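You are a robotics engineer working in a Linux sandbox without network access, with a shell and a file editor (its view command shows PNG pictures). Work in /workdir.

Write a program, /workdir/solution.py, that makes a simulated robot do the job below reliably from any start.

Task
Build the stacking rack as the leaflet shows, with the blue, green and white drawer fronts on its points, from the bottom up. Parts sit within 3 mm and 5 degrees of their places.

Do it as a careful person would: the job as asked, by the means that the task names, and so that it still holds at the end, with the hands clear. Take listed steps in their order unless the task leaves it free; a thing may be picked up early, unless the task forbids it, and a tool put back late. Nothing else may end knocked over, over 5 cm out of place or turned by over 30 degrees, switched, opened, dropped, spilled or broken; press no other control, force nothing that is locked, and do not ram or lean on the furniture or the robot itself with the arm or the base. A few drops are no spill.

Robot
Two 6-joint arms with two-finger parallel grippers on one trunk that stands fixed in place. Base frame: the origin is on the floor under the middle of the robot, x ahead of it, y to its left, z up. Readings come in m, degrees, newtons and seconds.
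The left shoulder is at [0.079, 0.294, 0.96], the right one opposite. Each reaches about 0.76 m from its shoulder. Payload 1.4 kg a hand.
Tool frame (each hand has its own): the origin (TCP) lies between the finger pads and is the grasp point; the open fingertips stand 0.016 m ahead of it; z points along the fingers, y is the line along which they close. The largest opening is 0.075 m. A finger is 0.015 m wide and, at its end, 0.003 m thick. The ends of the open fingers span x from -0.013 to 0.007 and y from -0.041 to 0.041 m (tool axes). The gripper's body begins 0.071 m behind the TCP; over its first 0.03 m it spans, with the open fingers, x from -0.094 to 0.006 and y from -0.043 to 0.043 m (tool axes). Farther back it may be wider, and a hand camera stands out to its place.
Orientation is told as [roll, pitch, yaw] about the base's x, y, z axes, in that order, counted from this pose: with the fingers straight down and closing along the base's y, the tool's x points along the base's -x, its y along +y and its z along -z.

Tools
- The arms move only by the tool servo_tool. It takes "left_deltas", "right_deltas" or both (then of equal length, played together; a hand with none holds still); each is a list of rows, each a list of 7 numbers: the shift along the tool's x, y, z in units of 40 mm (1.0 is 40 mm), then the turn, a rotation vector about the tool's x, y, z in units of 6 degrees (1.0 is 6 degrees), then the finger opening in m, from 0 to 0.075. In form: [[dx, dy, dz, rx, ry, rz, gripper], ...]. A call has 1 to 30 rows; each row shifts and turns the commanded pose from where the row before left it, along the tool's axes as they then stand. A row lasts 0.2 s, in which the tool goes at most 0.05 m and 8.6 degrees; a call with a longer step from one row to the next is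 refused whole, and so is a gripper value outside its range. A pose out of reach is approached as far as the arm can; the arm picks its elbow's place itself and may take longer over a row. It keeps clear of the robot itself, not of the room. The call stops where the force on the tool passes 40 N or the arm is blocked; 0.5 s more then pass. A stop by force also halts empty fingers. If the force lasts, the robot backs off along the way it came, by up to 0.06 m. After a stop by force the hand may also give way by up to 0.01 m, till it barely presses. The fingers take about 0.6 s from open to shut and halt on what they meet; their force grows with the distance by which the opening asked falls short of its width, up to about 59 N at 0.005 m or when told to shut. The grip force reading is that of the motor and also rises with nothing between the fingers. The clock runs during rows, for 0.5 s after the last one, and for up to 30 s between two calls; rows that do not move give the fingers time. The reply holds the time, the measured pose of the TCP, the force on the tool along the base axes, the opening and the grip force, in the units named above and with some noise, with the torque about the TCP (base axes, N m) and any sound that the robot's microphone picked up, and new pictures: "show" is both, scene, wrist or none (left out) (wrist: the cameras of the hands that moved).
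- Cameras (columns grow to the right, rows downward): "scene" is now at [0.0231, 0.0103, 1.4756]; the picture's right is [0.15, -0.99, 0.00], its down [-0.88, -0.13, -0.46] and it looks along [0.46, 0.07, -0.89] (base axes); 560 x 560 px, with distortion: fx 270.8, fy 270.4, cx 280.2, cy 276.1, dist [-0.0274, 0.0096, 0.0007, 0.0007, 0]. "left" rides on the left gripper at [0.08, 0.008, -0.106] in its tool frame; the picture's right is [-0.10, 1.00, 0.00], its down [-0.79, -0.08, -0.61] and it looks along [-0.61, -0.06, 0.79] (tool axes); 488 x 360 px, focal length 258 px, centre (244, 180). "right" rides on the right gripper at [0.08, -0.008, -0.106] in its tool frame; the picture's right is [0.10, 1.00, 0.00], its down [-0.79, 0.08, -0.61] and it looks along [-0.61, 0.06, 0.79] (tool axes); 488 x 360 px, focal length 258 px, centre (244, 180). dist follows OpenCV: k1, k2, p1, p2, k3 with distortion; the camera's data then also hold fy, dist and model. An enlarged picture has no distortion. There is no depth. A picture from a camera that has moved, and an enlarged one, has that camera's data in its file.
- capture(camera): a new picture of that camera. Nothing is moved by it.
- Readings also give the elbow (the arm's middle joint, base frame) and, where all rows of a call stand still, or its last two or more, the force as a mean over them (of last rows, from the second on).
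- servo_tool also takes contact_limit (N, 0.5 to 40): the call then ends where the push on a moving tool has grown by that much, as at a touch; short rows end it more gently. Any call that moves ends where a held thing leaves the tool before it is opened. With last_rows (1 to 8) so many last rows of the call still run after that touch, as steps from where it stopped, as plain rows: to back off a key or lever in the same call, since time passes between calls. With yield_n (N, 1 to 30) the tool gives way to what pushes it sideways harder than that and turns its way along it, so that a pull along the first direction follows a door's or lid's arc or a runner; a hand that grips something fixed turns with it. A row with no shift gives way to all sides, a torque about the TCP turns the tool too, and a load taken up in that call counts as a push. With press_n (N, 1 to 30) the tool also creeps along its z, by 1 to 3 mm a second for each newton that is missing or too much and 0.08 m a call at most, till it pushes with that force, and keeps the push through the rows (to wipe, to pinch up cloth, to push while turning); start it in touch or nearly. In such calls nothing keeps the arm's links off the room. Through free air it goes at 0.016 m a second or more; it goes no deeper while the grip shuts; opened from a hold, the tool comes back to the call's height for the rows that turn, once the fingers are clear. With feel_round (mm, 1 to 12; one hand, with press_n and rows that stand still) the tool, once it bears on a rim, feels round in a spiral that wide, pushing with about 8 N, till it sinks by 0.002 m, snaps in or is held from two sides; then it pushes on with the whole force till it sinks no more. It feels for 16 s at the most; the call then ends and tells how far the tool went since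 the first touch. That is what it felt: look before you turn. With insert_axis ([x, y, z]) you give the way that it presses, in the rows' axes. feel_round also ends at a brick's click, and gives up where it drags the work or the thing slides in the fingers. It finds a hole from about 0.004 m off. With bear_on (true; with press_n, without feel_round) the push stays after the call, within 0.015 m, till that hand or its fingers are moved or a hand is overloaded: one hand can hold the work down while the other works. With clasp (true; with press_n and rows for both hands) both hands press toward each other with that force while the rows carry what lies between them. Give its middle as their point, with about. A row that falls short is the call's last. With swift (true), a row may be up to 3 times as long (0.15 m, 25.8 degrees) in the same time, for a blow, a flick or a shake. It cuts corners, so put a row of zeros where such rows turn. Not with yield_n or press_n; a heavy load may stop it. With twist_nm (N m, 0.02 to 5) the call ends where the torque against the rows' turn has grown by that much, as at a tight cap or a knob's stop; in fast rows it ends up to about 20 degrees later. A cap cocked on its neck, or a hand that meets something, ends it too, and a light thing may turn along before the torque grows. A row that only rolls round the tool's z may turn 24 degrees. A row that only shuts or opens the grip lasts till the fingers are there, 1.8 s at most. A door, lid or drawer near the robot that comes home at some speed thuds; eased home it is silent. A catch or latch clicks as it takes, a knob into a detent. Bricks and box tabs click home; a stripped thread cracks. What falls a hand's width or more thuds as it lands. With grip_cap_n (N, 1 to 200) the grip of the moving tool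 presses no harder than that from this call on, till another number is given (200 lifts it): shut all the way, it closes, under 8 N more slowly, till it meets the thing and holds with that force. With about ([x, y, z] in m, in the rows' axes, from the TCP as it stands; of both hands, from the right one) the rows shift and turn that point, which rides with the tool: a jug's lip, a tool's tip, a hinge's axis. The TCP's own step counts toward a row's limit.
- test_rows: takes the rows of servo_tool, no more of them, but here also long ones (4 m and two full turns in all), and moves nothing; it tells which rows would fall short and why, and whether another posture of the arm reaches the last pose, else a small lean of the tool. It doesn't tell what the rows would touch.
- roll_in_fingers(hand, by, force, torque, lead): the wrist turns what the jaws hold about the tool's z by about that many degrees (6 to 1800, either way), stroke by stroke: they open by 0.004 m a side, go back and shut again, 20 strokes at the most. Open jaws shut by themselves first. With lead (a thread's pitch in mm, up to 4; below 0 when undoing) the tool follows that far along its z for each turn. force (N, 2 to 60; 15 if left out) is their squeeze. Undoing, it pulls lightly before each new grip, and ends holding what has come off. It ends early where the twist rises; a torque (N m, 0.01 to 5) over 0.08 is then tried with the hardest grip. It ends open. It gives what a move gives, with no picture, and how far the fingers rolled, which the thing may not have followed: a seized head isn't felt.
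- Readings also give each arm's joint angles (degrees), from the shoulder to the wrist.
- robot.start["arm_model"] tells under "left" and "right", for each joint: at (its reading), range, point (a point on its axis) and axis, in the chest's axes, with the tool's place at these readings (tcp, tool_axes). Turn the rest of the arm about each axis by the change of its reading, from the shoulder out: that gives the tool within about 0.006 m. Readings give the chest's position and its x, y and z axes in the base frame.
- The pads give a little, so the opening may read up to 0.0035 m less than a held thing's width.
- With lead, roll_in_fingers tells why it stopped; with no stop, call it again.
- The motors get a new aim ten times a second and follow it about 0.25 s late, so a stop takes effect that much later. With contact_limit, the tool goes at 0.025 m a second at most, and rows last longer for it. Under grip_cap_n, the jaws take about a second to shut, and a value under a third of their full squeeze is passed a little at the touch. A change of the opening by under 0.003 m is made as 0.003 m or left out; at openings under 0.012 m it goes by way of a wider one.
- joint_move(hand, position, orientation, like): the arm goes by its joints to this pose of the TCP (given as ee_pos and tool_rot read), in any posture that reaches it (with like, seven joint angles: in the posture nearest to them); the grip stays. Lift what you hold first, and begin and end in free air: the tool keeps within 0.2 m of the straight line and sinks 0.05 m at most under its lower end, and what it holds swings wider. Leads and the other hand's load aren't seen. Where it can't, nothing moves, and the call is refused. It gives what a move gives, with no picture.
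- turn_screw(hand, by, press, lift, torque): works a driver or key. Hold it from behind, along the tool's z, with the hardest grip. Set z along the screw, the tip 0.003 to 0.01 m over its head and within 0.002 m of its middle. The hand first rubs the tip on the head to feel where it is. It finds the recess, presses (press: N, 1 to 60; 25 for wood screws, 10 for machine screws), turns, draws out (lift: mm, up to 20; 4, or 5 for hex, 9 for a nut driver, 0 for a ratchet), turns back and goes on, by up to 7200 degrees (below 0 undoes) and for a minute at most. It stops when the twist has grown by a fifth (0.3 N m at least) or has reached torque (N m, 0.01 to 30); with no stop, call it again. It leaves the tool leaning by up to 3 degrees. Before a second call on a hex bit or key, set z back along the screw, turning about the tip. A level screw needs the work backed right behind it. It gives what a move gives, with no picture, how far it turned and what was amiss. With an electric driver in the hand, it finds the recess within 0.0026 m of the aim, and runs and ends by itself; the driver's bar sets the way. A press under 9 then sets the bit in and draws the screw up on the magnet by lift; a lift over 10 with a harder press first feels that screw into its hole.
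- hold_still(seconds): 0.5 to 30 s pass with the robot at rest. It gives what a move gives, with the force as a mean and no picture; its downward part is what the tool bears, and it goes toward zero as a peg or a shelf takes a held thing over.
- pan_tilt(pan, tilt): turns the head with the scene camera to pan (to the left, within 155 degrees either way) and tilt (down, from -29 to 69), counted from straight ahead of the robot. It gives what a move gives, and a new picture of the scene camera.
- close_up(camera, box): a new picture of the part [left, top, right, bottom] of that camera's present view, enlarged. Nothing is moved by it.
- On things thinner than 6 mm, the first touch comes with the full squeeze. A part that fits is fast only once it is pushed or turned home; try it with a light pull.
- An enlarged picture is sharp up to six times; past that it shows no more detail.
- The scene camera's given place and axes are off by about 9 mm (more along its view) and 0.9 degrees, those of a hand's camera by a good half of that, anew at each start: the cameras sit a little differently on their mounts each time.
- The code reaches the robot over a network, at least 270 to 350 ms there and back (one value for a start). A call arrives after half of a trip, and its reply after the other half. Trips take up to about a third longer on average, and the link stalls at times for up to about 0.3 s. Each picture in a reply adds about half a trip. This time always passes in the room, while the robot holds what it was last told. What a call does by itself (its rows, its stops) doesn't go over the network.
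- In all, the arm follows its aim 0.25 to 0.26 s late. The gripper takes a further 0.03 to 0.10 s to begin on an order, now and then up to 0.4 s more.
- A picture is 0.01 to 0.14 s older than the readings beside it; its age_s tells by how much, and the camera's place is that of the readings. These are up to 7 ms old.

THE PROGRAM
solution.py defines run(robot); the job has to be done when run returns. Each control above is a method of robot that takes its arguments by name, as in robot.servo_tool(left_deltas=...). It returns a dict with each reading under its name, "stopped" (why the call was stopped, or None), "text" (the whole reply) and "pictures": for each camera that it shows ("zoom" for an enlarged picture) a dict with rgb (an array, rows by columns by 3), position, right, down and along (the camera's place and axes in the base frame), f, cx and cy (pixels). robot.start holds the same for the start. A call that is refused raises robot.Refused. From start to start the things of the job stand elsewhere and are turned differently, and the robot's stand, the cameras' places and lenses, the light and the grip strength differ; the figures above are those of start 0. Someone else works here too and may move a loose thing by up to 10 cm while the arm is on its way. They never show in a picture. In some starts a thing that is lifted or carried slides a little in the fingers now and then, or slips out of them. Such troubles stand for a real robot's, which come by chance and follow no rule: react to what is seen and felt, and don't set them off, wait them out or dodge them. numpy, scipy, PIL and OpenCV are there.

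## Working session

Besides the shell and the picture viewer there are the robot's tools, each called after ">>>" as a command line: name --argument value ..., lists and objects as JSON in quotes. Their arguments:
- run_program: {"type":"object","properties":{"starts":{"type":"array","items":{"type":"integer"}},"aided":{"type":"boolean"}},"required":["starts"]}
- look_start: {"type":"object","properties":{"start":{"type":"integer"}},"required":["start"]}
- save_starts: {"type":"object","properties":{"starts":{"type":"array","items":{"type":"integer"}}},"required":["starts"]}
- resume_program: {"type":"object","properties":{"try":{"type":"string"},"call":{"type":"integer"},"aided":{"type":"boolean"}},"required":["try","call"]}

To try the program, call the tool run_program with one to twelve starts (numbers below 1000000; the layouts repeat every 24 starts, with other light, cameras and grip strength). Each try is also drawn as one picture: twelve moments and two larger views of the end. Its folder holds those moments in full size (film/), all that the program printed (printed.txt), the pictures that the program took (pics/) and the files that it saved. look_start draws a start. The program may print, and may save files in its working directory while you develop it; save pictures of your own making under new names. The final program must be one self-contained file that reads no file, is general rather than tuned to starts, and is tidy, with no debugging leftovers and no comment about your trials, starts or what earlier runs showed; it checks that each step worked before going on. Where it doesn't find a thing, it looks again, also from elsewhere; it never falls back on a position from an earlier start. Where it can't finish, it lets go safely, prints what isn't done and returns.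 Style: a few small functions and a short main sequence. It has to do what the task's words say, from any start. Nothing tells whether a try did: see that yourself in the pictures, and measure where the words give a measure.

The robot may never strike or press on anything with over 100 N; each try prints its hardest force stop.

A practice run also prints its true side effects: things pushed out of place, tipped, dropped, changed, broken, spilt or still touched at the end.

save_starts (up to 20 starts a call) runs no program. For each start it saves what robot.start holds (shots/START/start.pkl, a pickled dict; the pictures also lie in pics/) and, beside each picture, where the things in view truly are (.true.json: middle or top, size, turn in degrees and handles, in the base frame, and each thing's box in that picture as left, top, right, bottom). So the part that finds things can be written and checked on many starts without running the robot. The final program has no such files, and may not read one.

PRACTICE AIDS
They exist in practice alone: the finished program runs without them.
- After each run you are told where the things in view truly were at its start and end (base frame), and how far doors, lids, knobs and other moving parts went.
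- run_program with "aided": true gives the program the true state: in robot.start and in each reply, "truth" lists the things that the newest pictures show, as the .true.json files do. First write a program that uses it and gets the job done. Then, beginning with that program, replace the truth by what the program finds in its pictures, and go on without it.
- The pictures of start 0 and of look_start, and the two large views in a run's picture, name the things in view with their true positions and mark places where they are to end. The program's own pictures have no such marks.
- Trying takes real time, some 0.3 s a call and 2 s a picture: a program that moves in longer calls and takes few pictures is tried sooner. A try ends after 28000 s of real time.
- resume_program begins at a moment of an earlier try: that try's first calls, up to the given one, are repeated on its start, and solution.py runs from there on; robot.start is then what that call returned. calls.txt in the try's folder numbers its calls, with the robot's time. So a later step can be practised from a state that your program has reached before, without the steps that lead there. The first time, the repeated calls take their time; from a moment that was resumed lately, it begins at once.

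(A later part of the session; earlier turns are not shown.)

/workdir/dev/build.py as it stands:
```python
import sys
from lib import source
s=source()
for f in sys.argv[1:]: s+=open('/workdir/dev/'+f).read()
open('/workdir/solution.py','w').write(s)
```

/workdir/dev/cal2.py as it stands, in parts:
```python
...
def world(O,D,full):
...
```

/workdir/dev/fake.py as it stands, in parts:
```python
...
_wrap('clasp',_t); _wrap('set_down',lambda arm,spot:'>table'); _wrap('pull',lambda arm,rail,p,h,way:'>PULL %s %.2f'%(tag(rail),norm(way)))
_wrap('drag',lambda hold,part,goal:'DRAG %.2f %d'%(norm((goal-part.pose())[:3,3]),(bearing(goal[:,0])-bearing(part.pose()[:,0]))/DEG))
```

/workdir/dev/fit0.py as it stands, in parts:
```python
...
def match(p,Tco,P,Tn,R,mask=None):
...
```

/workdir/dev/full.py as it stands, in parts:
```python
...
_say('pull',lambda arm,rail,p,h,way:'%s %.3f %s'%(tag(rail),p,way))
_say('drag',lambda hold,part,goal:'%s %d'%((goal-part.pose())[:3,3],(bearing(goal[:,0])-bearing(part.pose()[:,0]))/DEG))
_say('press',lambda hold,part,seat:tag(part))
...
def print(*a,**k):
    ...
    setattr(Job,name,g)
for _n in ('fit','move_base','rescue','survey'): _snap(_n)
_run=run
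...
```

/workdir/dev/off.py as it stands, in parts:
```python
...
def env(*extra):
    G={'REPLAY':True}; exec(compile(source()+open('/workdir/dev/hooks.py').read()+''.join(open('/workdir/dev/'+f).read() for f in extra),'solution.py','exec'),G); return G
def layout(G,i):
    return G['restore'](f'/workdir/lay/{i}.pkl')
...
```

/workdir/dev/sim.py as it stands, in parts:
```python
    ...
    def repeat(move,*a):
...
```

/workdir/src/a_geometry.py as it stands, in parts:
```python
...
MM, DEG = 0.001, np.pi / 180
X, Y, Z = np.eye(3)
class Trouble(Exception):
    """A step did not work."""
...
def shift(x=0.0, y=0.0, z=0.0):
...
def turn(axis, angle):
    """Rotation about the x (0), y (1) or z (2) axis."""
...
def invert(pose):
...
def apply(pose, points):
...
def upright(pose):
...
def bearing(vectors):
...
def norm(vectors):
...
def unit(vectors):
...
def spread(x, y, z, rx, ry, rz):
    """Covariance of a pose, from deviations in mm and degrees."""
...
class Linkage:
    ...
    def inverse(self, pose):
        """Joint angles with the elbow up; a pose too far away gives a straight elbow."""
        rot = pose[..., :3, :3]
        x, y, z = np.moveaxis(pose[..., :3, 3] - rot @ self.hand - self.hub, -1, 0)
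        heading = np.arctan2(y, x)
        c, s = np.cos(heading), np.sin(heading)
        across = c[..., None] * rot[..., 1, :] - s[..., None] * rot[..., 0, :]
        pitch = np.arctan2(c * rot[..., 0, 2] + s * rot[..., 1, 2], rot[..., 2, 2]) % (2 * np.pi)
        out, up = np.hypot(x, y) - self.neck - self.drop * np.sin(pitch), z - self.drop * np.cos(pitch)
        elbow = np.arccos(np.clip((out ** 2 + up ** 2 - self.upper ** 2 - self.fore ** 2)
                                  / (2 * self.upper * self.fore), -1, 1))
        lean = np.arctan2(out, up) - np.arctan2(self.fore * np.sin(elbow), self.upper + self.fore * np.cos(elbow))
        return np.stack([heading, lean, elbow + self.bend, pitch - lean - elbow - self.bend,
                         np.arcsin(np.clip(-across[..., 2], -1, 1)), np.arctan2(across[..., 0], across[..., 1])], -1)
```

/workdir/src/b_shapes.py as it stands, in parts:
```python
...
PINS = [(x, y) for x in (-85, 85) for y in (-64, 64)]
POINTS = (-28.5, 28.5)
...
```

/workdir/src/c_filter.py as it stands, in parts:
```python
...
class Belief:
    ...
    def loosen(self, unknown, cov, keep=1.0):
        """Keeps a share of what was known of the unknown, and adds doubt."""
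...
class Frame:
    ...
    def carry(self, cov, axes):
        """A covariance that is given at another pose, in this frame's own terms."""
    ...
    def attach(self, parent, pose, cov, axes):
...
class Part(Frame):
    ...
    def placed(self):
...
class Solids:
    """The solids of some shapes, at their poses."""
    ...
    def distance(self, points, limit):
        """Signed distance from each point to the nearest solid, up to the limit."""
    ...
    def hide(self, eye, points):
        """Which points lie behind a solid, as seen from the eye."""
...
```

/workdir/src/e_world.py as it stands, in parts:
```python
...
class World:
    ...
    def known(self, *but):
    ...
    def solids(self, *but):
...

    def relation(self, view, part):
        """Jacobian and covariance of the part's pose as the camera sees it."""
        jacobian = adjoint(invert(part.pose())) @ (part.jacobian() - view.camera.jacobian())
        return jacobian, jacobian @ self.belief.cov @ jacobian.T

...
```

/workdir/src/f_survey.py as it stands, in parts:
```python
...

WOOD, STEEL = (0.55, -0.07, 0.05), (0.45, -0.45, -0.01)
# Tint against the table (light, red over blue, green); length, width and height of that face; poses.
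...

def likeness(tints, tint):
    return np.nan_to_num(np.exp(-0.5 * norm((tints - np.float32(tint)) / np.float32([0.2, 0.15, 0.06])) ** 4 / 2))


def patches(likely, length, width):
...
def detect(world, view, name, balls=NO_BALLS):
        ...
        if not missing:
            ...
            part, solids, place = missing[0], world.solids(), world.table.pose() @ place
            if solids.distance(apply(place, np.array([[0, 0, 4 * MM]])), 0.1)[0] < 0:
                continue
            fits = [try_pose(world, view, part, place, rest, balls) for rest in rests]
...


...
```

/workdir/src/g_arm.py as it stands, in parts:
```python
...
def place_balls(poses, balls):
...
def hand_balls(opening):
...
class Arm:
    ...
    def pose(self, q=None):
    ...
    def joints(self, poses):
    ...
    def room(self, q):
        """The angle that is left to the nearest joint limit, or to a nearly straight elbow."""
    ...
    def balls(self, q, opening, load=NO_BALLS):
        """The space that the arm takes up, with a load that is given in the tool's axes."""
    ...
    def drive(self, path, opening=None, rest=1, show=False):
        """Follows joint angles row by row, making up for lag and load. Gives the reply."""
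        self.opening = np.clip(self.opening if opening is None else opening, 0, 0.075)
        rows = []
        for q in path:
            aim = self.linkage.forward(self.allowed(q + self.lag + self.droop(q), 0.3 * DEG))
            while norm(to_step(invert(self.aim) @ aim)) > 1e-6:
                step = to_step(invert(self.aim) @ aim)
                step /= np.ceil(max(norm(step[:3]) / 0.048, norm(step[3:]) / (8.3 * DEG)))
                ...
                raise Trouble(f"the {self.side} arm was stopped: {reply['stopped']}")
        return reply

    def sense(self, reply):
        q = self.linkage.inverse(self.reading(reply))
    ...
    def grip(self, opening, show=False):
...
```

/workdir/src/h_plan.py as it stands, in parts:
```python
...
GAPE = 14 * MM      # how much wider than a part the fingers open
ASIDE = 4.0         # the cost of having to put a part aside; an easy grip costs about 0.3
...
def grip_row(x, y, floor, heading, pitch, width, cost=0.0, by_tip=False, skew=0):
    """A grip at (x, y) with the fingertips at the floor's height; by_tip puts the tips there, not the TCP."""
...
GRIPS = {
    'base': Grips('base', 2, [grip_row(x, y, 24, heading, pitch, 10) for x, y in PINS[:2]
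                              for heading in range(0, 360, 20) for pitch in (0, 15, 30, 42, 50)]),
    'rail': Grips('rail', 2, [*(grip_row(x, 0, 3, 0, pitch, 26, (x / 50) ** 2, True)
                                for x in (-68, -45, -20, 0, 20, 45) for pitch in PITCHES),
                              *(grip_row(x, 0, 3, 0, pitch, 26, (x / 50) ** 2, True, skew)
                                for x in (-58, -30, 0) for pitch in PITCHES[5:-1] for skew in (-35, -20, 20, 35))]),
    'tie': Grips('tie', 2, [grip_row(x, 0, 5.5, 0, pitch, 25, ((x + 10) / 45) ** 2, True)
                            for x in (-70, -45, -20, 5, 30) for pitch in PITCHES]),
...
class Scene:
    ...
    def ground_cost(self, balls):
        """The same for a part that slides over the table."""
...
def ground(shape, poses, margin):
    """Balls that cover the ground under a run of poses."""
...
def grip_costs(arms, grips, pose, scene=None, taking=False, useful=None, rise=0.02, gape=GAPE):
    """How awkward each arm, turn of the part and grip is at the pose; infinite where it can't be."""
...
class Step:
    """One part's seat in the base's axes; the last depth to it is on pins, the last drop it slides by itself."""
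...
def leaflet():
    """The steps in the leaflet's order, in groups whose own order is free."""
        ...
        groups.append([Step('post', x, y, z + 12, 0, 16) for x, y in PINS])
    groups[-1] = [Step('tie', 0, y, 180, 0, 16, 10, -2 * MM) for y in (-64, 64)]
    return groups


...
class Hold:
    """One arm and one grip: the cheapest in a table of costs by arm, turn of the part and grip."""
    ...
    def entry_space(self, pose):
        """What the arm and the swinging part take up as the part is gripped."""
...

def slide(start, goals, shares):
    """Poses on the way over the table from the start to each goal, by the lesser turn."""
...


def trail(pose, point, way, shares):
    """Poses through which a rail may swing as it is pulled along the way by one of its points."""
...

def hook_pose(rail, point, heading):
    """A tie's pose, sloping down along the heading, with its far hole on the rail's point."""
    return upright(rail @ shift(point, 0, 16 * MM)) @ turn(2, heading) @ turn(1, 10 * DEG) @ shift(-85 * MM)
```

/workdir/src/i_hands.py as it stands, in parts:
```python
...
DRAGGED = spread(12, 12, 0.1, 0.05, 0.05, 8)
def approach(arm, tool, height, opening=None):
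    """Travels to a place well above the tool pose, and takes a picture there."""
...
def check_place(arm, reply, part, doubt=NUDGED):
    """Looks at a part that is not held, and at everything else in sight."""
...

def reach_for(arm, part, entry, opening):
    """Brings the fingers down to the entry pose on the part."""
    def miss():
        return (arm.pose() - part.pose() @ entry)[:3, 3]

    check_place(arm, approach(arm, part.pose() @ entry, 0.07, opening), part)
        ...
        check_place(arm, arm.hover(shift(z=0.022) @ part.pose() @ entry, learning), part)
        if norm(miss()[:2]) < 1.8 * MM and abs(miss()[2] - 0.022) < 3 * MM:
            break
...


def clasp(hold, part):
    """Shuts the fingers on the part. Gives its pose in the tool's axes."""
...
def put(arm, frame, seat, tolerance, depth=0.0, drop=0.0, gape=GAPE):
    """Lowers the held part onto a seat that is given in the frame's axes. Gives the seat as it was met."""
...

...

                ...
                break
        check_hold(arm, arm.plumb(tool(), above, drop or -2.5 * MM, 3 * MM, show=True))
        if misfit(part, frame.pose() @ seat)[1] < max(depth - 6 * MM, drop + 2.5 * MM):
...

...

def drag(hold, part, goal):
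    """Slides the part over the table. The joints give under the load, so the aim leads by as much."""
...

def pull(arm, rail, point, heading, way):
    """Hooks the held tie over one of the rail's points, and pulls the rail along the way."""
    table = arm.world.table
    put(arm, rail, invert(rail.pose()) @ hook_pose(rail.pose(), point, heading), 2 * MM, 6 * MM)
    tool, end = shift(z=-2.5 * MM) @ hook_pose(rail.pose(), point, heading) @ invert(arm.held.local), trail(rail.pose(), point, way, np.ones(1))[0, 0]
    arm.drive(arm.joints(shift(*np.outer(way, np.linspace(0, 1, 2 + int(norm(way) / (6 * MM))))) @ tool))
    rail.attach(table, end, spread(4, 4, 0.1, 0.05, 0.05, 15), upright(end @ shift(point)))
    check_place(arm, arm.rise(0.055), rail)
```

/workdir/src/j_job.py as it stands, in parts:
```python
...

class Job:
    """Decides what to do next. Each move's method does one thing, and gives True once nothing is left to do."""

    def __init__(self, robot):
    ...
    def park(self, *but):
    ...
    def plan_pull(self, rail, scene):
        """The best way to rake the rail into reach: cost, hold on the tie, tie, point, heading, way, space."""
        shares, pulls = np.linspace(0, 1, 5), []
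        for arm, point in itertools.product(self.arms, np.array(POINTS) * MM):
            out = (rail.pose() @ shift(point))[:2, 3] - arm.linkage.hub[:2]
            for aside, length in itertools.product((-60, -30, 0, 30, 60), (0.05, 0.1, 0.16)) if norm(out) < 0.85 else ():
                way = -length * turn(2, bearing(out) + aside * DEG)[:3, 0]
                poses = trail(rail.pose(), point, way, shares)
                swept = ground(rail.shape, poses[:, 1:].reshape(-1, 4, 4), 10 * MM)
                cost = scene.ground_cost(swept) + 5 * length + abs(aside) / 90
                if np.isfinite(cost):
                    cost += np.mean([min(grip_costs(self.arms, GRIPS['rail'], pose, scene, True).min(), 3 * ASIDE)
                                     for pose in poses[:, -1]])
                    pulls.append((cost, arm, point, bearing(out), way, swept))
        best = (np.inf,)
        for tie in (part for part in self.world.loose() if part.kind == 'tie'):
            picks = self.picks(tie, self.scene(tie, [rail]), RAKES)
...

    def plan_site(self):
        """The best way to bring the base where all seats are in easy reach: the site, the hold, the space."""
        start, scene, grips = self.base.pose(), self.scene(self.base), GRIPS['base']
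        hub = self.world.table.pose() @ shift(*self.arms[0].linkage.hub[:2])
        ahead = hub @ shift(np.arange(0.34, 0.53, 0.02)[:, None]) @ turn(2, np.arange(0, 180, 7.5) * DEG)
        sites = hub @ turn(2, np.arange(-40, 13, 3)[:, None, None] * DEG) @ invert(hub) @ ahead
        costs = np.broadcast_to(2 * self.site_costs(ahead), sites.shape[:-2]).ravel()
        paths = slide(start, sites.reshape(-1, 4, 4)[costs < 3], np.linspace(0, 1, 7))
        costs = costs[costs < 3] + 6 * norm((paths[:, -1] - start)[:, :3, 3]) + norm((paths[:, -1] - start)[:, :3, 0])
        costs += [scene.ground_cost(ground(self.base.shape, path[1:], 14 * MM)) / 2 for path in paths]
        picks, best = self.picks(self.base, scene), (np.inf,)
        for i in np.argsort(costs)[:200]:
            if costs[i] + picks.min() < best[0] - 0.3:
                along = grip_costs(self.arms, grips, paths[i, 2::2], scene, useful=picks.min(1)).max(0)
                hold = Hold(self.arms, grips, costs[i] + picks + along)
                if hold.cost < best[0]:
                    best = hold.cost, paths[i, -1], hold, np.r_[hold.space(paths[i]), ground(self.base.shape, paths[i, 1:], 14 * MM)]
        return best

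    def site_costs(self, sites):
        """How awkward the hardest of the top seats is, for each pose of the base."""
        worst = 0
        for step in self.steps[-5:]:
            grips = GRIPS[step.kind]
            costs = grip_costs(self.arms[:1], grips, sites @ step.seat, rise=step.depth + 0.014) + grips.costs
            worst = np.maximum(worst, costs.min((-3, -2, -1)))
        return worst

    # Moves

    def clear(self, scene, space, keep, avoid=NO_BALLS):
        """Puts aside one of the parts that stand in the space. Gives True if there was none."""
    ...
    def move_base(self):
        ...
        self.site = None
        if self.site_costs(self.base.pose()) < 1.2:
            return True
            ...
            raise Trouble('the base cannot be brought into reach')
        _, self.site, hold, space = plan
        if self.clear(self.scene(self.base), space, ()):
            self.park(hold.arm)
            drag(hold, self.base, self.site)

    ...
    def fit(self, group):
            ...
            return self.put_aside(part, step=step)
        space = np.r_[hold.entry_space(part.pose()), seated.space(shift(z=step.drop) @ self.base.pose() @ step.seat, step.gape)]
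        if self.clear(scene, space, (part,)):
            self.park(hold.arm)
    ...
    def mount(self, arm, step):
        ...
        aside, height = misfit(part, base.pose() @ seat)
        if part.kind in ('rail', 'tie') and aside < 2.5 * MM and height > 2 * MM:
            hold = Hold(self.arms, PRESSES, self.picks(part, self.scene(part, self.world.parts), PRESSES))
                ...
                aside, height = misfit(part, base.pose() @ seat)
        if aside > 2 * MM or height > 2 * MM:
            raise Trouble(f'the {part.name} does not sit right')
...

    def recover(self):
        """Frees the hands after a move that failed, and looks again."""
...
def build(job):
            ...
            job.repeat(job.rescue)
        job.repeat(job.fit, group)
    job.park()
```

```bash
cd /workdir/dev; cat > sites.py <<'E'
from off import *
G=env(); globals().update({k:v for k,v in G.items() if not k.startswith('__')})
job=layout(G,1); w=job.world; arm=job.arms[0]; arm.offset.value[:]=0; job.groups=leaflet(); job.steps=sum(job.groups,[])
print((arm.linkage.low/DEG).round(),(arm.linkage.high/DEG).round())
R=np.arange(0.28,0.58,0.03); H=np.arange(0,91,10)
T=shift(0.06+R[:,None],0.3,0.74)@turn(2,H*DEG)
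print('   ',H)
for r,row in zip(R,job.site_costs(T)): print('%.2f'%r,row.round(1))
for step in job.steps[-2:],job.steps[-5:-3],job.steps[-9:-5]:
  out=0
  for s in step:
    g=GRIPS[s.kind]; c=grip_costs([arm],g,T@s.seat,rise=s.depth+0.014)[:,:,0]; ok=np.isfinite(c).any(2)&(g.spans==g.widths)
    p=np.degrees(np.arccos(-g.poses[:,2,2])); out=np.maximum(out,np.where(ok,p,99).min(-1))
  print(s.name,'least pitch'); print(out.round().astype(int))
for i in range(12):
    j=layout(G,i); b=j.base.pose(); d=b[:2,3]-arm.linkage.hub[:2]; print(i,b[:2,3].round(2),'r %.2f'%norm(d),'head %d'%((np.degrees(bearing(b[:,0])-bearing(d))+90)%180-90))
E
python3 sites.py
```

```text
[-115.  -88.   14.  -88.  -88. -118.] [115. 118. 175.  88.  88. 118.]
    [ 0 10 20 30 40 50 60 70 80 90]
0.28 [0.3 0.2 0.1 0.1 0.1 0.1 0.1 0.2 0.2 0.3]
0.31 [0.4 0.3 0.2 0.1 0.1 0.1 0.1 0.2 0.3 0.4]
0.34 [0.9 0.6 0.3 0.1 0.1 0.1 0.2 0.3 0.5 0.6]
0.37 [3.5 1.4 0.4 0.2 0.1 0.1 0.2 0.4 0.8 1.7]
0.40 [inf inf 0.8 0.3 0.2 0.2 0.3 0.6 1.6 inf]
0.43 [inf inf 1.3 0.4 0.2 0.2 0.4 0.9 inf inf]
0.46 [inf inf inf 0.6 0.3 0.3 0.5 1.9 inf inf]
0.49 [inf inf inf inf 0.5 0.4 0.7 inf inf inf]
0.52 [inf inf inf inf 1.  0.6 inf inf inf inf]
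0.55 [inf inf inf inf inf 1.5 inf inf inf inf]
tie least pitch
[[ 0  0  0  0  0  0  0  0  0  0]
 [ 0  0  0  0  0  0  0  0  0  0]
 [ 0  0  0  0  0  0  0  0  0  0]
 [ 0  0  0  0  0  0  0  0  0 10]
 [ 0  0  0  0  0 10  0 10 25 99]
 [ 0  0 10 10 10 10 10 25 99 99]
 [10 10 10 10 18 25 25 54 99 99]
 [10 10 10 18 26 25 40 99 99 99]
 [10 18 18 26 34 25 99 99 99 99]
 [18 18 26 34 42 54 99 99 99 99]]
rail least pitch
[[ 0  0  0  0  0  0  0  0  0  0]
 [ 0  0  0  0  0  0  0  0  0  0]
 [ 0  0  0  0  0  0  0  0  0  0]
 [25 10  0  0  0  0  0  0  0  0]
 [99 99 25 10  0 10  0  0  0  0]
 [99 99 40 25 10 10 10 10  0  0]
 [99 99 99 40 25 18 10 10 10 10]
 [99 99 99 99 25 26 18 18 10 10]
 [99 99 99 99 40 34 26 18 18 10]
 [99 99 99 99 99 48 34 26 26 18]]
post least pitch
[[ 0  0  0  0  0  0  0  0  0  0]
 [ 0  0  0  0  0  0  0  0  0  0]
 [ 0  0  0  0  0  0  0  0  0  0]
 [ 0  0  0  0  0  0  0  0  0  0]
 [ 0 10 10 10 10 10 10  0  0  0]
 [18 10 25 25 25 25 25 10 10 10]
 [26 25 34 25 34 34 26 25 25 25]
 [34 34 34 34 34 34 34 34 34 26]
 [42 42 42 42 42 42 42 42 42 34]
 [48 48 48 48 48 48 48 48 42 42]]
0 [0.58 0.31] r 0.52 head 86
1 [0.51 0.2 ] r 0.46 head -84
2 [0.51 0.27] r 0.45 head -87
3 [0.49 0.31] r 0.43 head 89
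4 [0.57 0.26] r 0.51 head 5
5 [0.5 0.3] r 0.44 head 88
6 [0.54 0.22] r 0.48 head -80
7 [0.49 0.27] r 0.43 head -87
8 [0.73 0.11] r 0.70 head 13
9 [0.51 0.12] r 0.49 head -58
10 [0.51 0.16] r 0.47 head -69
11 [0.49 0.19] r 0.44 head -47
```

```bash
cd /workdir/dev; cat > ed.py <<'E'
def sub(f,a,b,n=1):
    import glob
    p=glob.glob(f'/workdir/src/{f}_*.py')[0]; s=open(p).read()
    assert s.count(a)>=1,(f,a[:60]); assert n==0 or s.count(a)==n,(f,s.count(a),a[:60]); open(p,'w').write(s.replace(a,b))
def swap(f,start,end,new):
    """replaces from the start marker up to (not including) the end marker; end None = end of file"""
    import glob
    p=glob.glob(f'/workdir/src/{f}_*.py')[0]; s=open(p).read(); i=s.index(start); j=len(s) if end is None else s.index(end,i+1)
    open(p,'w').write(s[:i]+new+s[j:])
E
python3 - <<'E'
from ed import *
swap('h','def slide(','def hook_pose','''def trail(pose, point, ways, slowness):
    """Poses through which a part swings into line as it is pulled along each way by one of its points."""
    ways = ways[..., None, :] * np.linspace(0, 1, 9)[:, None]
    first = bearing(-pose[:3, :2] @ point) - bearing(-ways[..., -1:, :])
    lag = np.tan(first / 2)
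    angles = 2 * (np.arctan(lag * np.exp(-norm(ways) / slowness)) - np.arctan(lag))
    return shift(ways[..., 0], ways[..., 1]) @ pose @ shift(*point) @ turn(2, angles) @ shift(*-point)


''')
sub('h',"upright(rail @ shift(point, 0, 16 * MM))","upright(rail @ shift(*point, 16 * MM))")
sub('h',"grip_row(x, 0, 5.5, 0, pitch, 25, ((x + 10) / 45) ** 2, True)","grip_row(x, 0, 6.5, 0, pitch, 25, ((x + 10) / 45) ** 2 + (pitch / 45) ** 2, True)")
sub('h',"Step('tie', 0, y, 180, 0, 16, 10, -2 * MM)","Step('tie', 0, y, 180, 0, 16, 11, -5 * MM)")
swap('j','        shares, pulls = np.linspace(0, 1, 5), []','        best = (np.inf,)\n        for tie','''        shares, pulls = np.linspace(0, 1, 5), []
        for arm, point in itertools.product(self.arms, np.outer(POINTS, X[:2]) * MM):
            out = (rail.pose() @ shift(*point))[:2, 3] - arm.linkage.hub[:2]
            for aside, length in itertools.product((-60, -30, 0, 30, 60), (0.05, 0.1, 0.16)) if norm(out) < 0.85 else ():
                way = -length * turn(2, bearing(out) + aside * DEG)[:3, 0]
                poses = np.array([trail(rail.pose(), point, way, slowness)[2::2] for slowness in (0.11, 0.3)])
                swept = ground(rail.shape, poses.reshape(-1, 4, 4), 10 * MM)
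                cost = scene.ground_cost(swept) + 5 * length + abs(aside) / 90
                if np.isfinite(cost):
                    cost += np.mean([min(grip_costs(self.arms, GRIPS['rail'], pose, scene, True).min(), 3 * ASIDE)
                                     for pose in poses[:, -1]])
                    pulls.append((cost, arm, point, bearing(out), way, swept))
''')
swap('j','    def plan_site(self):','    def site_costs','''    def plan_site(self):
        """The best way to pull the base by a pin to where its seats are in easy reach: cost, path, hold, space."""
        start, scene, grips = self.base.pose(), self.scene(self.base), GRIPS['base']
        ways = np.outer(np.geomspace(0.03, 0.3, 10), turn(2, np.arange(0, 360, 15) * DEG)[:, :3, 0]).reshape(-1, 3)
        picks, best = self.picks(self.base, scene), (np.inf,)
        for pin in np.array(PINS) * MM:
            at_pin = np.where(norm((grips.turns[:, None] @ grips.poses)[..., :2, 3] - pin) < MM, picks, np.inf)
            paths = trail(start, pin, ways, 0.22)
            costs = np.array([scene.ground_cost(ground(self.base.shape, path[1:], 14 * MM)) for path in paths]) / 2
            free = np.isfinite(costs)
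            costs[free] += 8 * norm(ways[free]) + self.site_costs(paths[free, -2:]).sum(1)
            for i in np.argsort(costs)[:30]:
                if costs[i] + at_pin.min() < best[0] - 0.2:
                    along = grip_costs(self.arms, grips, paths[i, 2::3], scene, useful=at_pin.min(1)).max(0)
                    hold = Hold(self.arms, grips, costs[i] + at_pin + along)
                    if hold.cost < best[0]:
                        space = np.r_[hold.space(paths[i]), ground(self.base.shape, paths[i, 1:], 14 * MM)]
                        best = hold.cost, paths[i], hold, space
        return best

''')
swap('j','    def site_costs','    # Moves','''    def site_costs(self, sites):
        """How awkward the hardest of the top seats is, for each pose of the base; failing all else, nearer is better."""
        worst = 0
        for step in self.steps[-5:]:
            grips = GRIPS[step.kind]
            costs = grip_costs(self.arms[:1], grips, sites @ step.seat, useful=[np.where(grips.costs < 1.5, 0, np.inf)],
                               rise=step.depth + 0.014)
            worst = np.maximum(worst, (costs + grips.costs).min((-3, -2, -1)))
        return np.minimum(worst, 15 * norm(sites[..., :2, 3] - self.arms[0].linkage.hub[:2]))

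''')
sub('j','''        _, self.site, hold, space = plan
        if self.clear(self.scene(self.base), space, ()):
            self.park(hold.arm)
            drag(hold, self.base, self.site)''','''        _, path, hold, space = plan
        self.site = path[-1]
        if self.clear(self.scene(self.base), space, ()):
            self.park(hold.arm)
            drag(hold, self.base, path)''')
swap('i','def drag(','def pull(','''def drag(hold, part, poses):
    """Slides the part over the table. The joints give under the load, so the aim leads by as much."""
    arm, table = hold.arm, hold.arm.world.table
    tools = poses @ invert(poses[0]) @ part.pose()
    sits = clasp(hold, part)
    way = arm.joints(tools @ invert(sits))
    count = 1 + int(norm((poses[-1] - poses[0])[:3, 3]) / 0.05)
    path = np.concatenate([way[:1], *(np.linspace(a, b, count + 1)[1:] for a, b in zip(way, way[1:])), way[[-1, -1]]])
    try:
        for a, b in zip(path, path[1:]):
            arm.drive(np.linspace(a, b, 3)[1:])
            arm.lag = np.clip(0.93 * arm.lag + 0.7 * (b - arm.q), -8 * DEG, 8 * DEG)
    finally:
        arm.lag = np.zeros(6)
        arm.drive([arm.q])
        pose = arm.pose() @ sits
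        pose = table.pose() @ shift(*pose[:2, 3]) @ turn(2, bearing(pose[:, 0]))
        part.attach(table, pose, DRAGGED, pose)
        arm.grip(hold.span + 2 * GAPE)
    arm.rise(0.1)
    part.misses = 2


''')
sub('i','''    tool, end = shift(z=-2.5 * MM) @ hook_pose(rail.pose(), point, heading) @ invert(arm.held.local), trail(rail.pose(), point, way, np.ones(1))[0, 0]
''','''    tool = shift(z=-2.5 * MM) @ hook_pose(rail.pose(), point, heading) @ invert(arm.held.local)
    end = trail(rail.pose(), point, way, 0.16)[-1]
''')
sub('i',"upright(end @ shift(point))","upright(end @ shift(*point))")
sub('i',"drop or -2.5 * MM","drop - 2.5 * MM")
sub('i','''def reach_for(arm, part, entry, opening):
    """Brings the fingers down to the entry pose on the part."""
    def miss():
        return (arm.pose() - part.pose() @ entry)[:3, 3]
''','''def reach_for(arm, part, entry, opening, tolerance=1.8 * MM):
    """Brings the fingers down to the entry pose on the part."""
    def miss():
        return (arm.pose() - part.pose() @ entry)[:3, 3]
''')
sub('i',"norm(miss()[:2]) < 1.8 * MM","norm(miss()[:2]) < tolerance")
sub('i','def drag(','''def centre(hold, front, seat):
    """Shifts a front that is a little off, by shutting the fingers where its knob should be."""
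    arm = hold.arm
    entry = invert(front.pose()) @ shift(*(seat - front.pose())[:2, 3]) @ front.pose() @ hold.entry
    reach_for(arm, front, entry, hold.span + GAPE, 0.8 * MM)
    arm.grip(0.0)
    arm.grip(hold.span + GAPE)
    check_place(arm, arm.rise(0.055), front)


def drag(''')
sub('g','''        return reply

    def sense(''','''        self.world.brush(place_balls(self.pose(), hand_balls(self.width)))
        return reply

    def sense(''')
sub('e','''    def relation(''','''    def brush(self, balls):
        """Allows for a small shift of each part that the balls may have touched, unless pins hold it."""
        for part in self.known(self.base):
            if part.parent in (self.table, self.base) and (part.kind == 'front' or not part.fitted):
                if (Solids([part.placed()]).distance(balls[:, :3], 0.07) - balls[:, 3]).min() < 1.5 * MM:
                    self.belief.loosen(part, part.carry(spread(1.2, 1.2, 0, 0, 0, 0.5), upright(part.pose())))

    def relation(''')
sub('j','''        space = np.r_[hold.entry_space(part.pose()), seated.space(shift(z=step.drop) @ self.base.pose() @ step.seat, step.gape)]
''','''        seat = shift(z=step.drop) @ self.base.pose() @ step.seat
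        space = np.r_[hold.entry_space(part.pose()), seated.space(seat, step.gape), ground(part.shape, seat[None], 0)]
''')
sub('j',"aside < 2.5 * MM and height > 2 * MM","aside < 3 * MM and 2 * MM < height < step.depth - 2 * MM")
sub('j',"if aside > 2 * MM or height > 2 * MM:","if aside > 5 * MM or height > 2.5 * MM:")
sub('j','''    def recover(self):''','''    def true_up(self, step):
        """Looks at a fitted front from above, and shifts it if it is off its middle."""
        front = step.part
        picks = self.picks(front, self.scene(front, self.world.parts))
        hold = Hold(self.arms, GRIPS['front'], picks)
        if not np.isfinite(hold.cost):
            raise Trouble(f'the {front.name} is out of reach')
        self.park(hold.arm)
        self.world.belief.loosen(front, spread(1, 1, 0.3, 0.1, 0.1, 0.5))
        check_place(hold.arm, approach(hold.arm, front.pose() @ hold.entry, 0.08, 0.06), front)
        miss = (invert(front.local) @ step.seat)[:3, 3]
        if norm(miss[:2]) < 1.6 * MM:
            return True
        closing = (GRIPS['front'].turns[:, None] @ GRIPS['front'].poses)[..., :3, 1]
        hold = Hold(self.arms, GRIPS['front'], picks + 4 * norm(np.cross(closing, unit(miss * (X + Y)))))
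        self.park(hold.arm)
        centre(hold, front, self.base.pose() @ step.seat)

    def recover(self):''')
sub('j','''        job.repeat(job.fit, group)
    job.park()''','''        job.repeat(job.fit, group)
        if group[0].kind in ('front', 'tie'):
            job.repeat(job.true_up, [step for step in job.steps if step.part and step.kind == 'front'][-1])
    job.park()''')
sub('f','''def likeness(tints, tint):
    return np.nan_to_num(np.exp(-0.5 * norm((tints - np.float32(tint)) / np.float32([0.2, 0.15, 0.06])) ** 4 / 2))''',
'''def likeness(tints, tint):
    """How near the tints are to a part's; steel varies much in brightness."""
    tolerance = np.float32([0.36 if tint is STEEL else 0.22, 0.16, 0.06])
    return np.nan_to_num(np.exp(-norm((tints - np.float32(tint)) / tolerance) ** 4 / 4))''')
sub('f',"(0.45, -0.45, -0.01)","(0.55, -0.47, -0.01)")
sub('f','''            if solids.distance(apply(place, np.array([[0, 0, 4 * MM]])), 0.1)[0] < 0:
                continue''','''            foot, face = apply(place, np.outer([4, height], Z) * MM)
            if solids.distance(foot, 0.1) < 0 or solids.hide(view.camera.pose()[:3, 3], face[None])[0]:
                continue''')
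E
sed -i "s/_wrap('drag',lambda hold,part,goal:/_wrap('drag',lambda hold,part,P:(lambda goal:/; s|(bearing(goal\[:,0\])-bearing(part.pose()\[:,0\]))/DEG))\$|(bearing(goal[:,0])-bearing(part.pose()[:,0]))/DEG))(P[-1]))|" fake.py
sed -i "s/_say('drag',lambda hold,part,goal:/_say('drag',lambda hold,part,P:(lambda goal:/; s|(bearing(goal\[:,0\])-bearing(part.pose()\[:,0\]))/DEG))\$|(bearing(goal[:,0])-bearing(part.pose()[:,0]))/DEG))(P[-1]))|; s/for _n in ('fit',/_say('centre',lambda hold,f,seat:'%s'%((seat-f.pose())[:3,3]\/MM))\nfor _n in ('true_up','fit',/" full.py
sed -i "s/^def layout(G,i):/def layout(G,i):\n    job=G['restore'](f'\/workdir\/lay\/{i}.pkl'); job.groups=G['leaflet'](); job.steps=sum(job.groups,[]); return job/; /^    return G\['restore'\]/d" off.py
cat >> fake.py <<'E'
def _survey(self):
    for p in self.world.parts: p.misses=0
Job.survey=_survey
E
(python3 sim.py 0 4 1 2 3 5 > /tmp/a.txt 2>&1 &  python3 sim.py 6 11 7 8 9 10 > /tmp/b.txt 2>&1; wait); cat /tmp/a.txt /tmp/b.txt | sed -E 's/ [LR]:(po|ra|bl|gr|wh)[0-9]+\([01]\.[0-9]s?\)/./g' | cut -c1-700
```

```text
0 OK 15s 19 relays 2 L:ti4(3.4) >table R:ti5(3.7) >table DRAG 0.10 -45 L:ba0(2.5)........ L:ra7(3.4s)...... L:ra8(3.2s). L:ti5(1.4) L:ti4(1.4)
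4 OK 14s 19 relays 2 L:ti4(1.4) >table DRAG 0.09 -32 L:ba0(2.1).............. L:ra6(2.8s) R:ra8(2.1s) >table.. L:ti4(0.6) L:ti5(3.4)
1 OK 13s 19 relays 1 L:ti4(0.7) >table DRAG 0.09 31 L:ba0(1.8)............... R:ra8(2.7s). L:ti4(0.5) L:ti5(0.4)
2 OK 28s 19 relays 4 L:ti4(1.4) >table DRAG 0.07 15 L:ba0(3.3).. L:ra9(2.6s) >table............ >table.. R:ti5(1.3) >PULL ra7 0.16 >table.. L:ti5(1.5) L:ti4(0.6)
3 OK 12s 19 relays 1 L:ti4(2.2) >table DRAG 0.06 -27 L:ba0(2.0)................. L:ti4(0.8) L:ti5(1.1)
5 OK 28s 19 relays 2 DRAG 0.09 -31 L:ba0(3.7) DRAG 0.02 -7 L:ba0(1.8).............. L:ti5(1.3) >PULL ra6 0.10 >table. L:ti5(1.3) >PULL ra8 0.10 >table.. L:ti5(1.0) L:ti4(1.5)
6 OK 12s 19 relays 2 L:ti4(1.2) >table DRAG 0.06 27 L:ba0(2.5)............. >table... L:ra7(2.5s). L:ti4(1.0) L:ti5(0.8)
11 OK 8s 19 relays 0............... R:ra8(3.2). L:ti5(0.8) L:ti4(1.3)
7 OK 20s 19 relays 1 DRAG 0.09 -32 L:ba0(3.2).............. L:ra6(2.0s) L:ti4(1.3) >PULL ra7 0.16 >table.. L:ti4(1.1) L:ti5(0.5)
8 OK 19s 19 relays 3. >table DRAG 0.23 -55 L:ba0(4.8).............. R:ra6(2.1) R:ti5(1.4) >PULL ra8 0.16 >table. >table.. L:ti5(1.1) L:ti4(0.7)
9 OK 21s 19 relays 5 DRAG 0.02 10 L:ba0(1.9).............. R:ra6(2.6s) L:ti4(3.1) >PULL ra7 0.16 >table 
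   start q[ -14.   79.   32.   86.  -21. -116.] tcp[0.52 0.22 0.74] gap-57.7 ball159/228 ups[-54. -40. -26. -30. -10.   4.] 
   goal q[ 27.  30. 118.  -0.  33.  43.] tcp[0.46 0.44 0.79] gap32.0 ball219/228 ups[32. 32. 32. 32. 32. 32.] !!the left arm has no clear path >table 
   start q[ -14.   71.   38.   86.  -21. -116.] tcp[0.52 0.22 0.78] gap-24.2 ball104/228 ups[-21. -17. -10. -10.   3.  24.] 
   goal q[  4.  30. 118.   5. -35. -53.] tcp[0.46 0.41 0.79] gap32.0 ball219/228 ups[32. 32. 32. 32. 32. 32.] !!the left arm has no clear path >table 
   start q[ -14.   63.   44.   85.  -22. -116.] tcp[0.52 0.22 0.82] gap-21.1 ball104/228 ups[-15. -18.   4.   3.  20.  32.] 
   goal q[ -1.  26. 125.  -3. -32. -46.] tcp[0.45 0.36 0.79] gap32.0 ball219/228 ups[32. 28. 31. 32. 32. 32.] !!the left arm has no clear path >table 
   start q[ -14.   56.   48.   84.  -22. -116.] tcp[0.52 0.22 0.86] gap-6.5 ball21/228 ups[ -5. -11.  25.  20.  32.  32.] 
   goal q[  9.  28. 121.  -2. -31. -45.] tcp[0.45 0.43 0.79] gap32.0 ball219/228 ups[32. 32. 32. 32. 32. 32.] !!the left arm has no clear path >table.. L:ti4(1.0) L:ti5(0.6)
10 OK 28s 19 relays 3 DRAG 0.05 19 L:ba0(3.4) DRAG 0.03 8 L:ba0(2.0).............. R:ti5(2.0) >PULL ra9 0.16 >table. R:ti4(1.3) >PULL ra6 0.16 >table. >table.. L:ti5(1.1) L:ti4(0.5)
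```

```bash
cd /workdir/dev; python3 - <<'E'
from ed import *
swap('a','        elbow = np.arccos(np.clip(','        lean = ','''        stretch = (out ** 2 + up ** 2 - self.upper ** 2 - self.fore ** 2) / (2 * self.upper * self.fore)
        elbow, beyond = np.arccos(np.clip(stretch, -1, 1)), np.arccosh(np.maximum(stretch, 1))
''')
sub('a',"np.stack([heading, lean, elbow + self.bend, pitch","np.stack([heading, lean, elbow + self.bend - beyond, pitch")
sub('a',"a pose too far away gives a straight elbow.","a pose too far away gives an elbow beyond straight.")
sub('g','''        rows = []
        for q in path:
''','''        rows = []
        for q in path:
            if self.room(q) < -20 * DEG:
                raise Trouble(f'the way leads out of the {self.side} arm\\'s reach')
''')
sub('i','''    put(arm, rail, invert(rail.pose()) @ hook_pose(rail.pose(), point, heading), 2 * MM, 6 * MM)
    tool = shift(z=-2.5 * MM) @ hook_pose(rail.pose(), point, heading) @ invert(arm.held.local)
''','''    hook = put(arm, rail, invert(rail.pose()) @ hook_pose(rail.pose(), point, heading), 2 * MM, 6 * MM)
    tool = shift(z=-2.5 * MM) @ rail.pose() @ hook @ invert(arm.held.local)
''')
sub('j',"costs[free] += 8 * norm(ways[free]) + self.site_costs(paths[free, -2:]).sum(1)","""sites = self.site_costs(paths[free, -2:]).max(1)
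            costs[free] += 8 * norm(ways[free]) + 2 * sites + 2 * (sites > HANDY)""")
sub('j',"if self.site_costs(self.base.pose()) < 1.2:","if self.site_costs(self.base.pose()) < HANDY + 0.3:")
sub('j','''

class Job:''','''HANDY = 1.2         # the cost of the hardest seat, up to which the base stands well


class Job:''')
E
(python3 sim.py 9 5 0 4  > /tmp/a.txt 2>&1 &  python3 sim.py 10 7 8 2 > /tmp/b.txt 2>&1; wait); cat /tmp/a.txt /tmp/b.txt | sed -E 's/ [LR]:(po|ra|bl|gr|wh)[0-9]+\([01]\.[0-9]s?\)/./g' | cut -c1-700; python3 build.py hooks.py full.py
cat > sm.sh <<'E'
#!/bin/bash
# short story of runs
for d in /workdir/runs/$1; do echo "=== $(basename $d)"; python3 - $d <<'P'
import sys,re
out=[];n=0
for l in open(sys.argv[1]+'/dev.log'):
    m=re.match(r'\[(\d+)\] (.*)',l)
    if not m: continue
    n,t=m.groups(); w=t.split()
    if w[:2]==['>>','clasp']: out.append('\n'*0+'[%s]%s:%s%s'%(n,w[2][0].upper(),w[3],'s'*int(w[7])))
    elif w[:2]==['>>','put']: out.append('>'); tries=0
    elif w[:1]==['misfit']: out[-1]+='.'; last=w[1]+'/'+w[2]
    elif w[:2] in(['>>','drag'],['>>','pull'],['>>','press'],['>>','centre']): out.append('[%s]'%n+t[3:].upper().split('T=')[0])
    elif w[:1]==['!!']: out.append('[%s]'%n+t)
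    elif w[:2]==['==','survey']: out.append('S')
    elif w[0] in('STOP/SOUND','END','FINAL'): out.append('[%s]'%n+t[:150])
print(' '.join(out))
P
done
E
chmod +x sm.sh
```

```text
9 OK 19s 19 relays 1 DRAG 0.02 10 L:ba0(1.9).............. R:ra6(2.6s) L:ti4(3.1) >PULL ra7 0.16 >table.. L:ti4(1.0) L:ti5(0.6)
5 OK 28s 19 relays 3 L:ti4(1.7) >table DRAG 0.07 -35 L:ba0(2.3).............. L:ti4(1.2) >PULL ra6 0.10 >table. L:ti4(1.3) >PULL ra8 0.16 >table.. L:ti4(0.7) L:ti5(0.7)
0 OK 16s 19 relays 2 L:ti4(3.4) >table R:ti5(3.7) >table DRAG 0.10 -45 L:ba0(2.6)........ L:ra7(3.4s)...... L:ra8(3.2s). L:ti5(1.4) L:ti4(1.4)
4 OK 14s 19 relays 2 L:ti4(0.8) >table DRAG 0.07 25 L:ba0(2.1).............. L:ra6(3.4s) R:ra8(2.1s) >table.. L:ti4(0.7) L:ti5(0.5)
10 OK 36s 19 relays 3 L:ti4(0.8) >table DRAG 0.05 19 L:ba0(2.0).............. R:ti5(1.6) >PULL ra9 0.10 >table. R:ti5(1.4) >PULL ra6 0.16 >table.. L:ti5(0.8) L:ti4(0.5)
7 OK 22s 19 relays 1 DRAG 0.09 -32 L:ba0(3.5).............. L:ra6(2.0s) L:ti4(1.3) >PULL ra7 0.16 >table.. L:ti4(1.1) L:ti5(0.5)
8 OK 27s 19 relays 4. >table L:ti4(1.5) >table DRAG 0.29 -342 L:ba0(3.8)............... >table. R:ti5(1.5) >PULL ra8 0.16 >table.. L:ti5(0.5) L:ti4(0.7)
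2 OK 28s 19 relays 3. >table L:ti4(1.5) >table DRAG 0.07 -35 L:ba0(2.4).............. L:ra9(3.2s) R:ti5(1.3) >PULL ra7 0.16 >table.. L:ti4(0.7) L:ti5(0.5)
```

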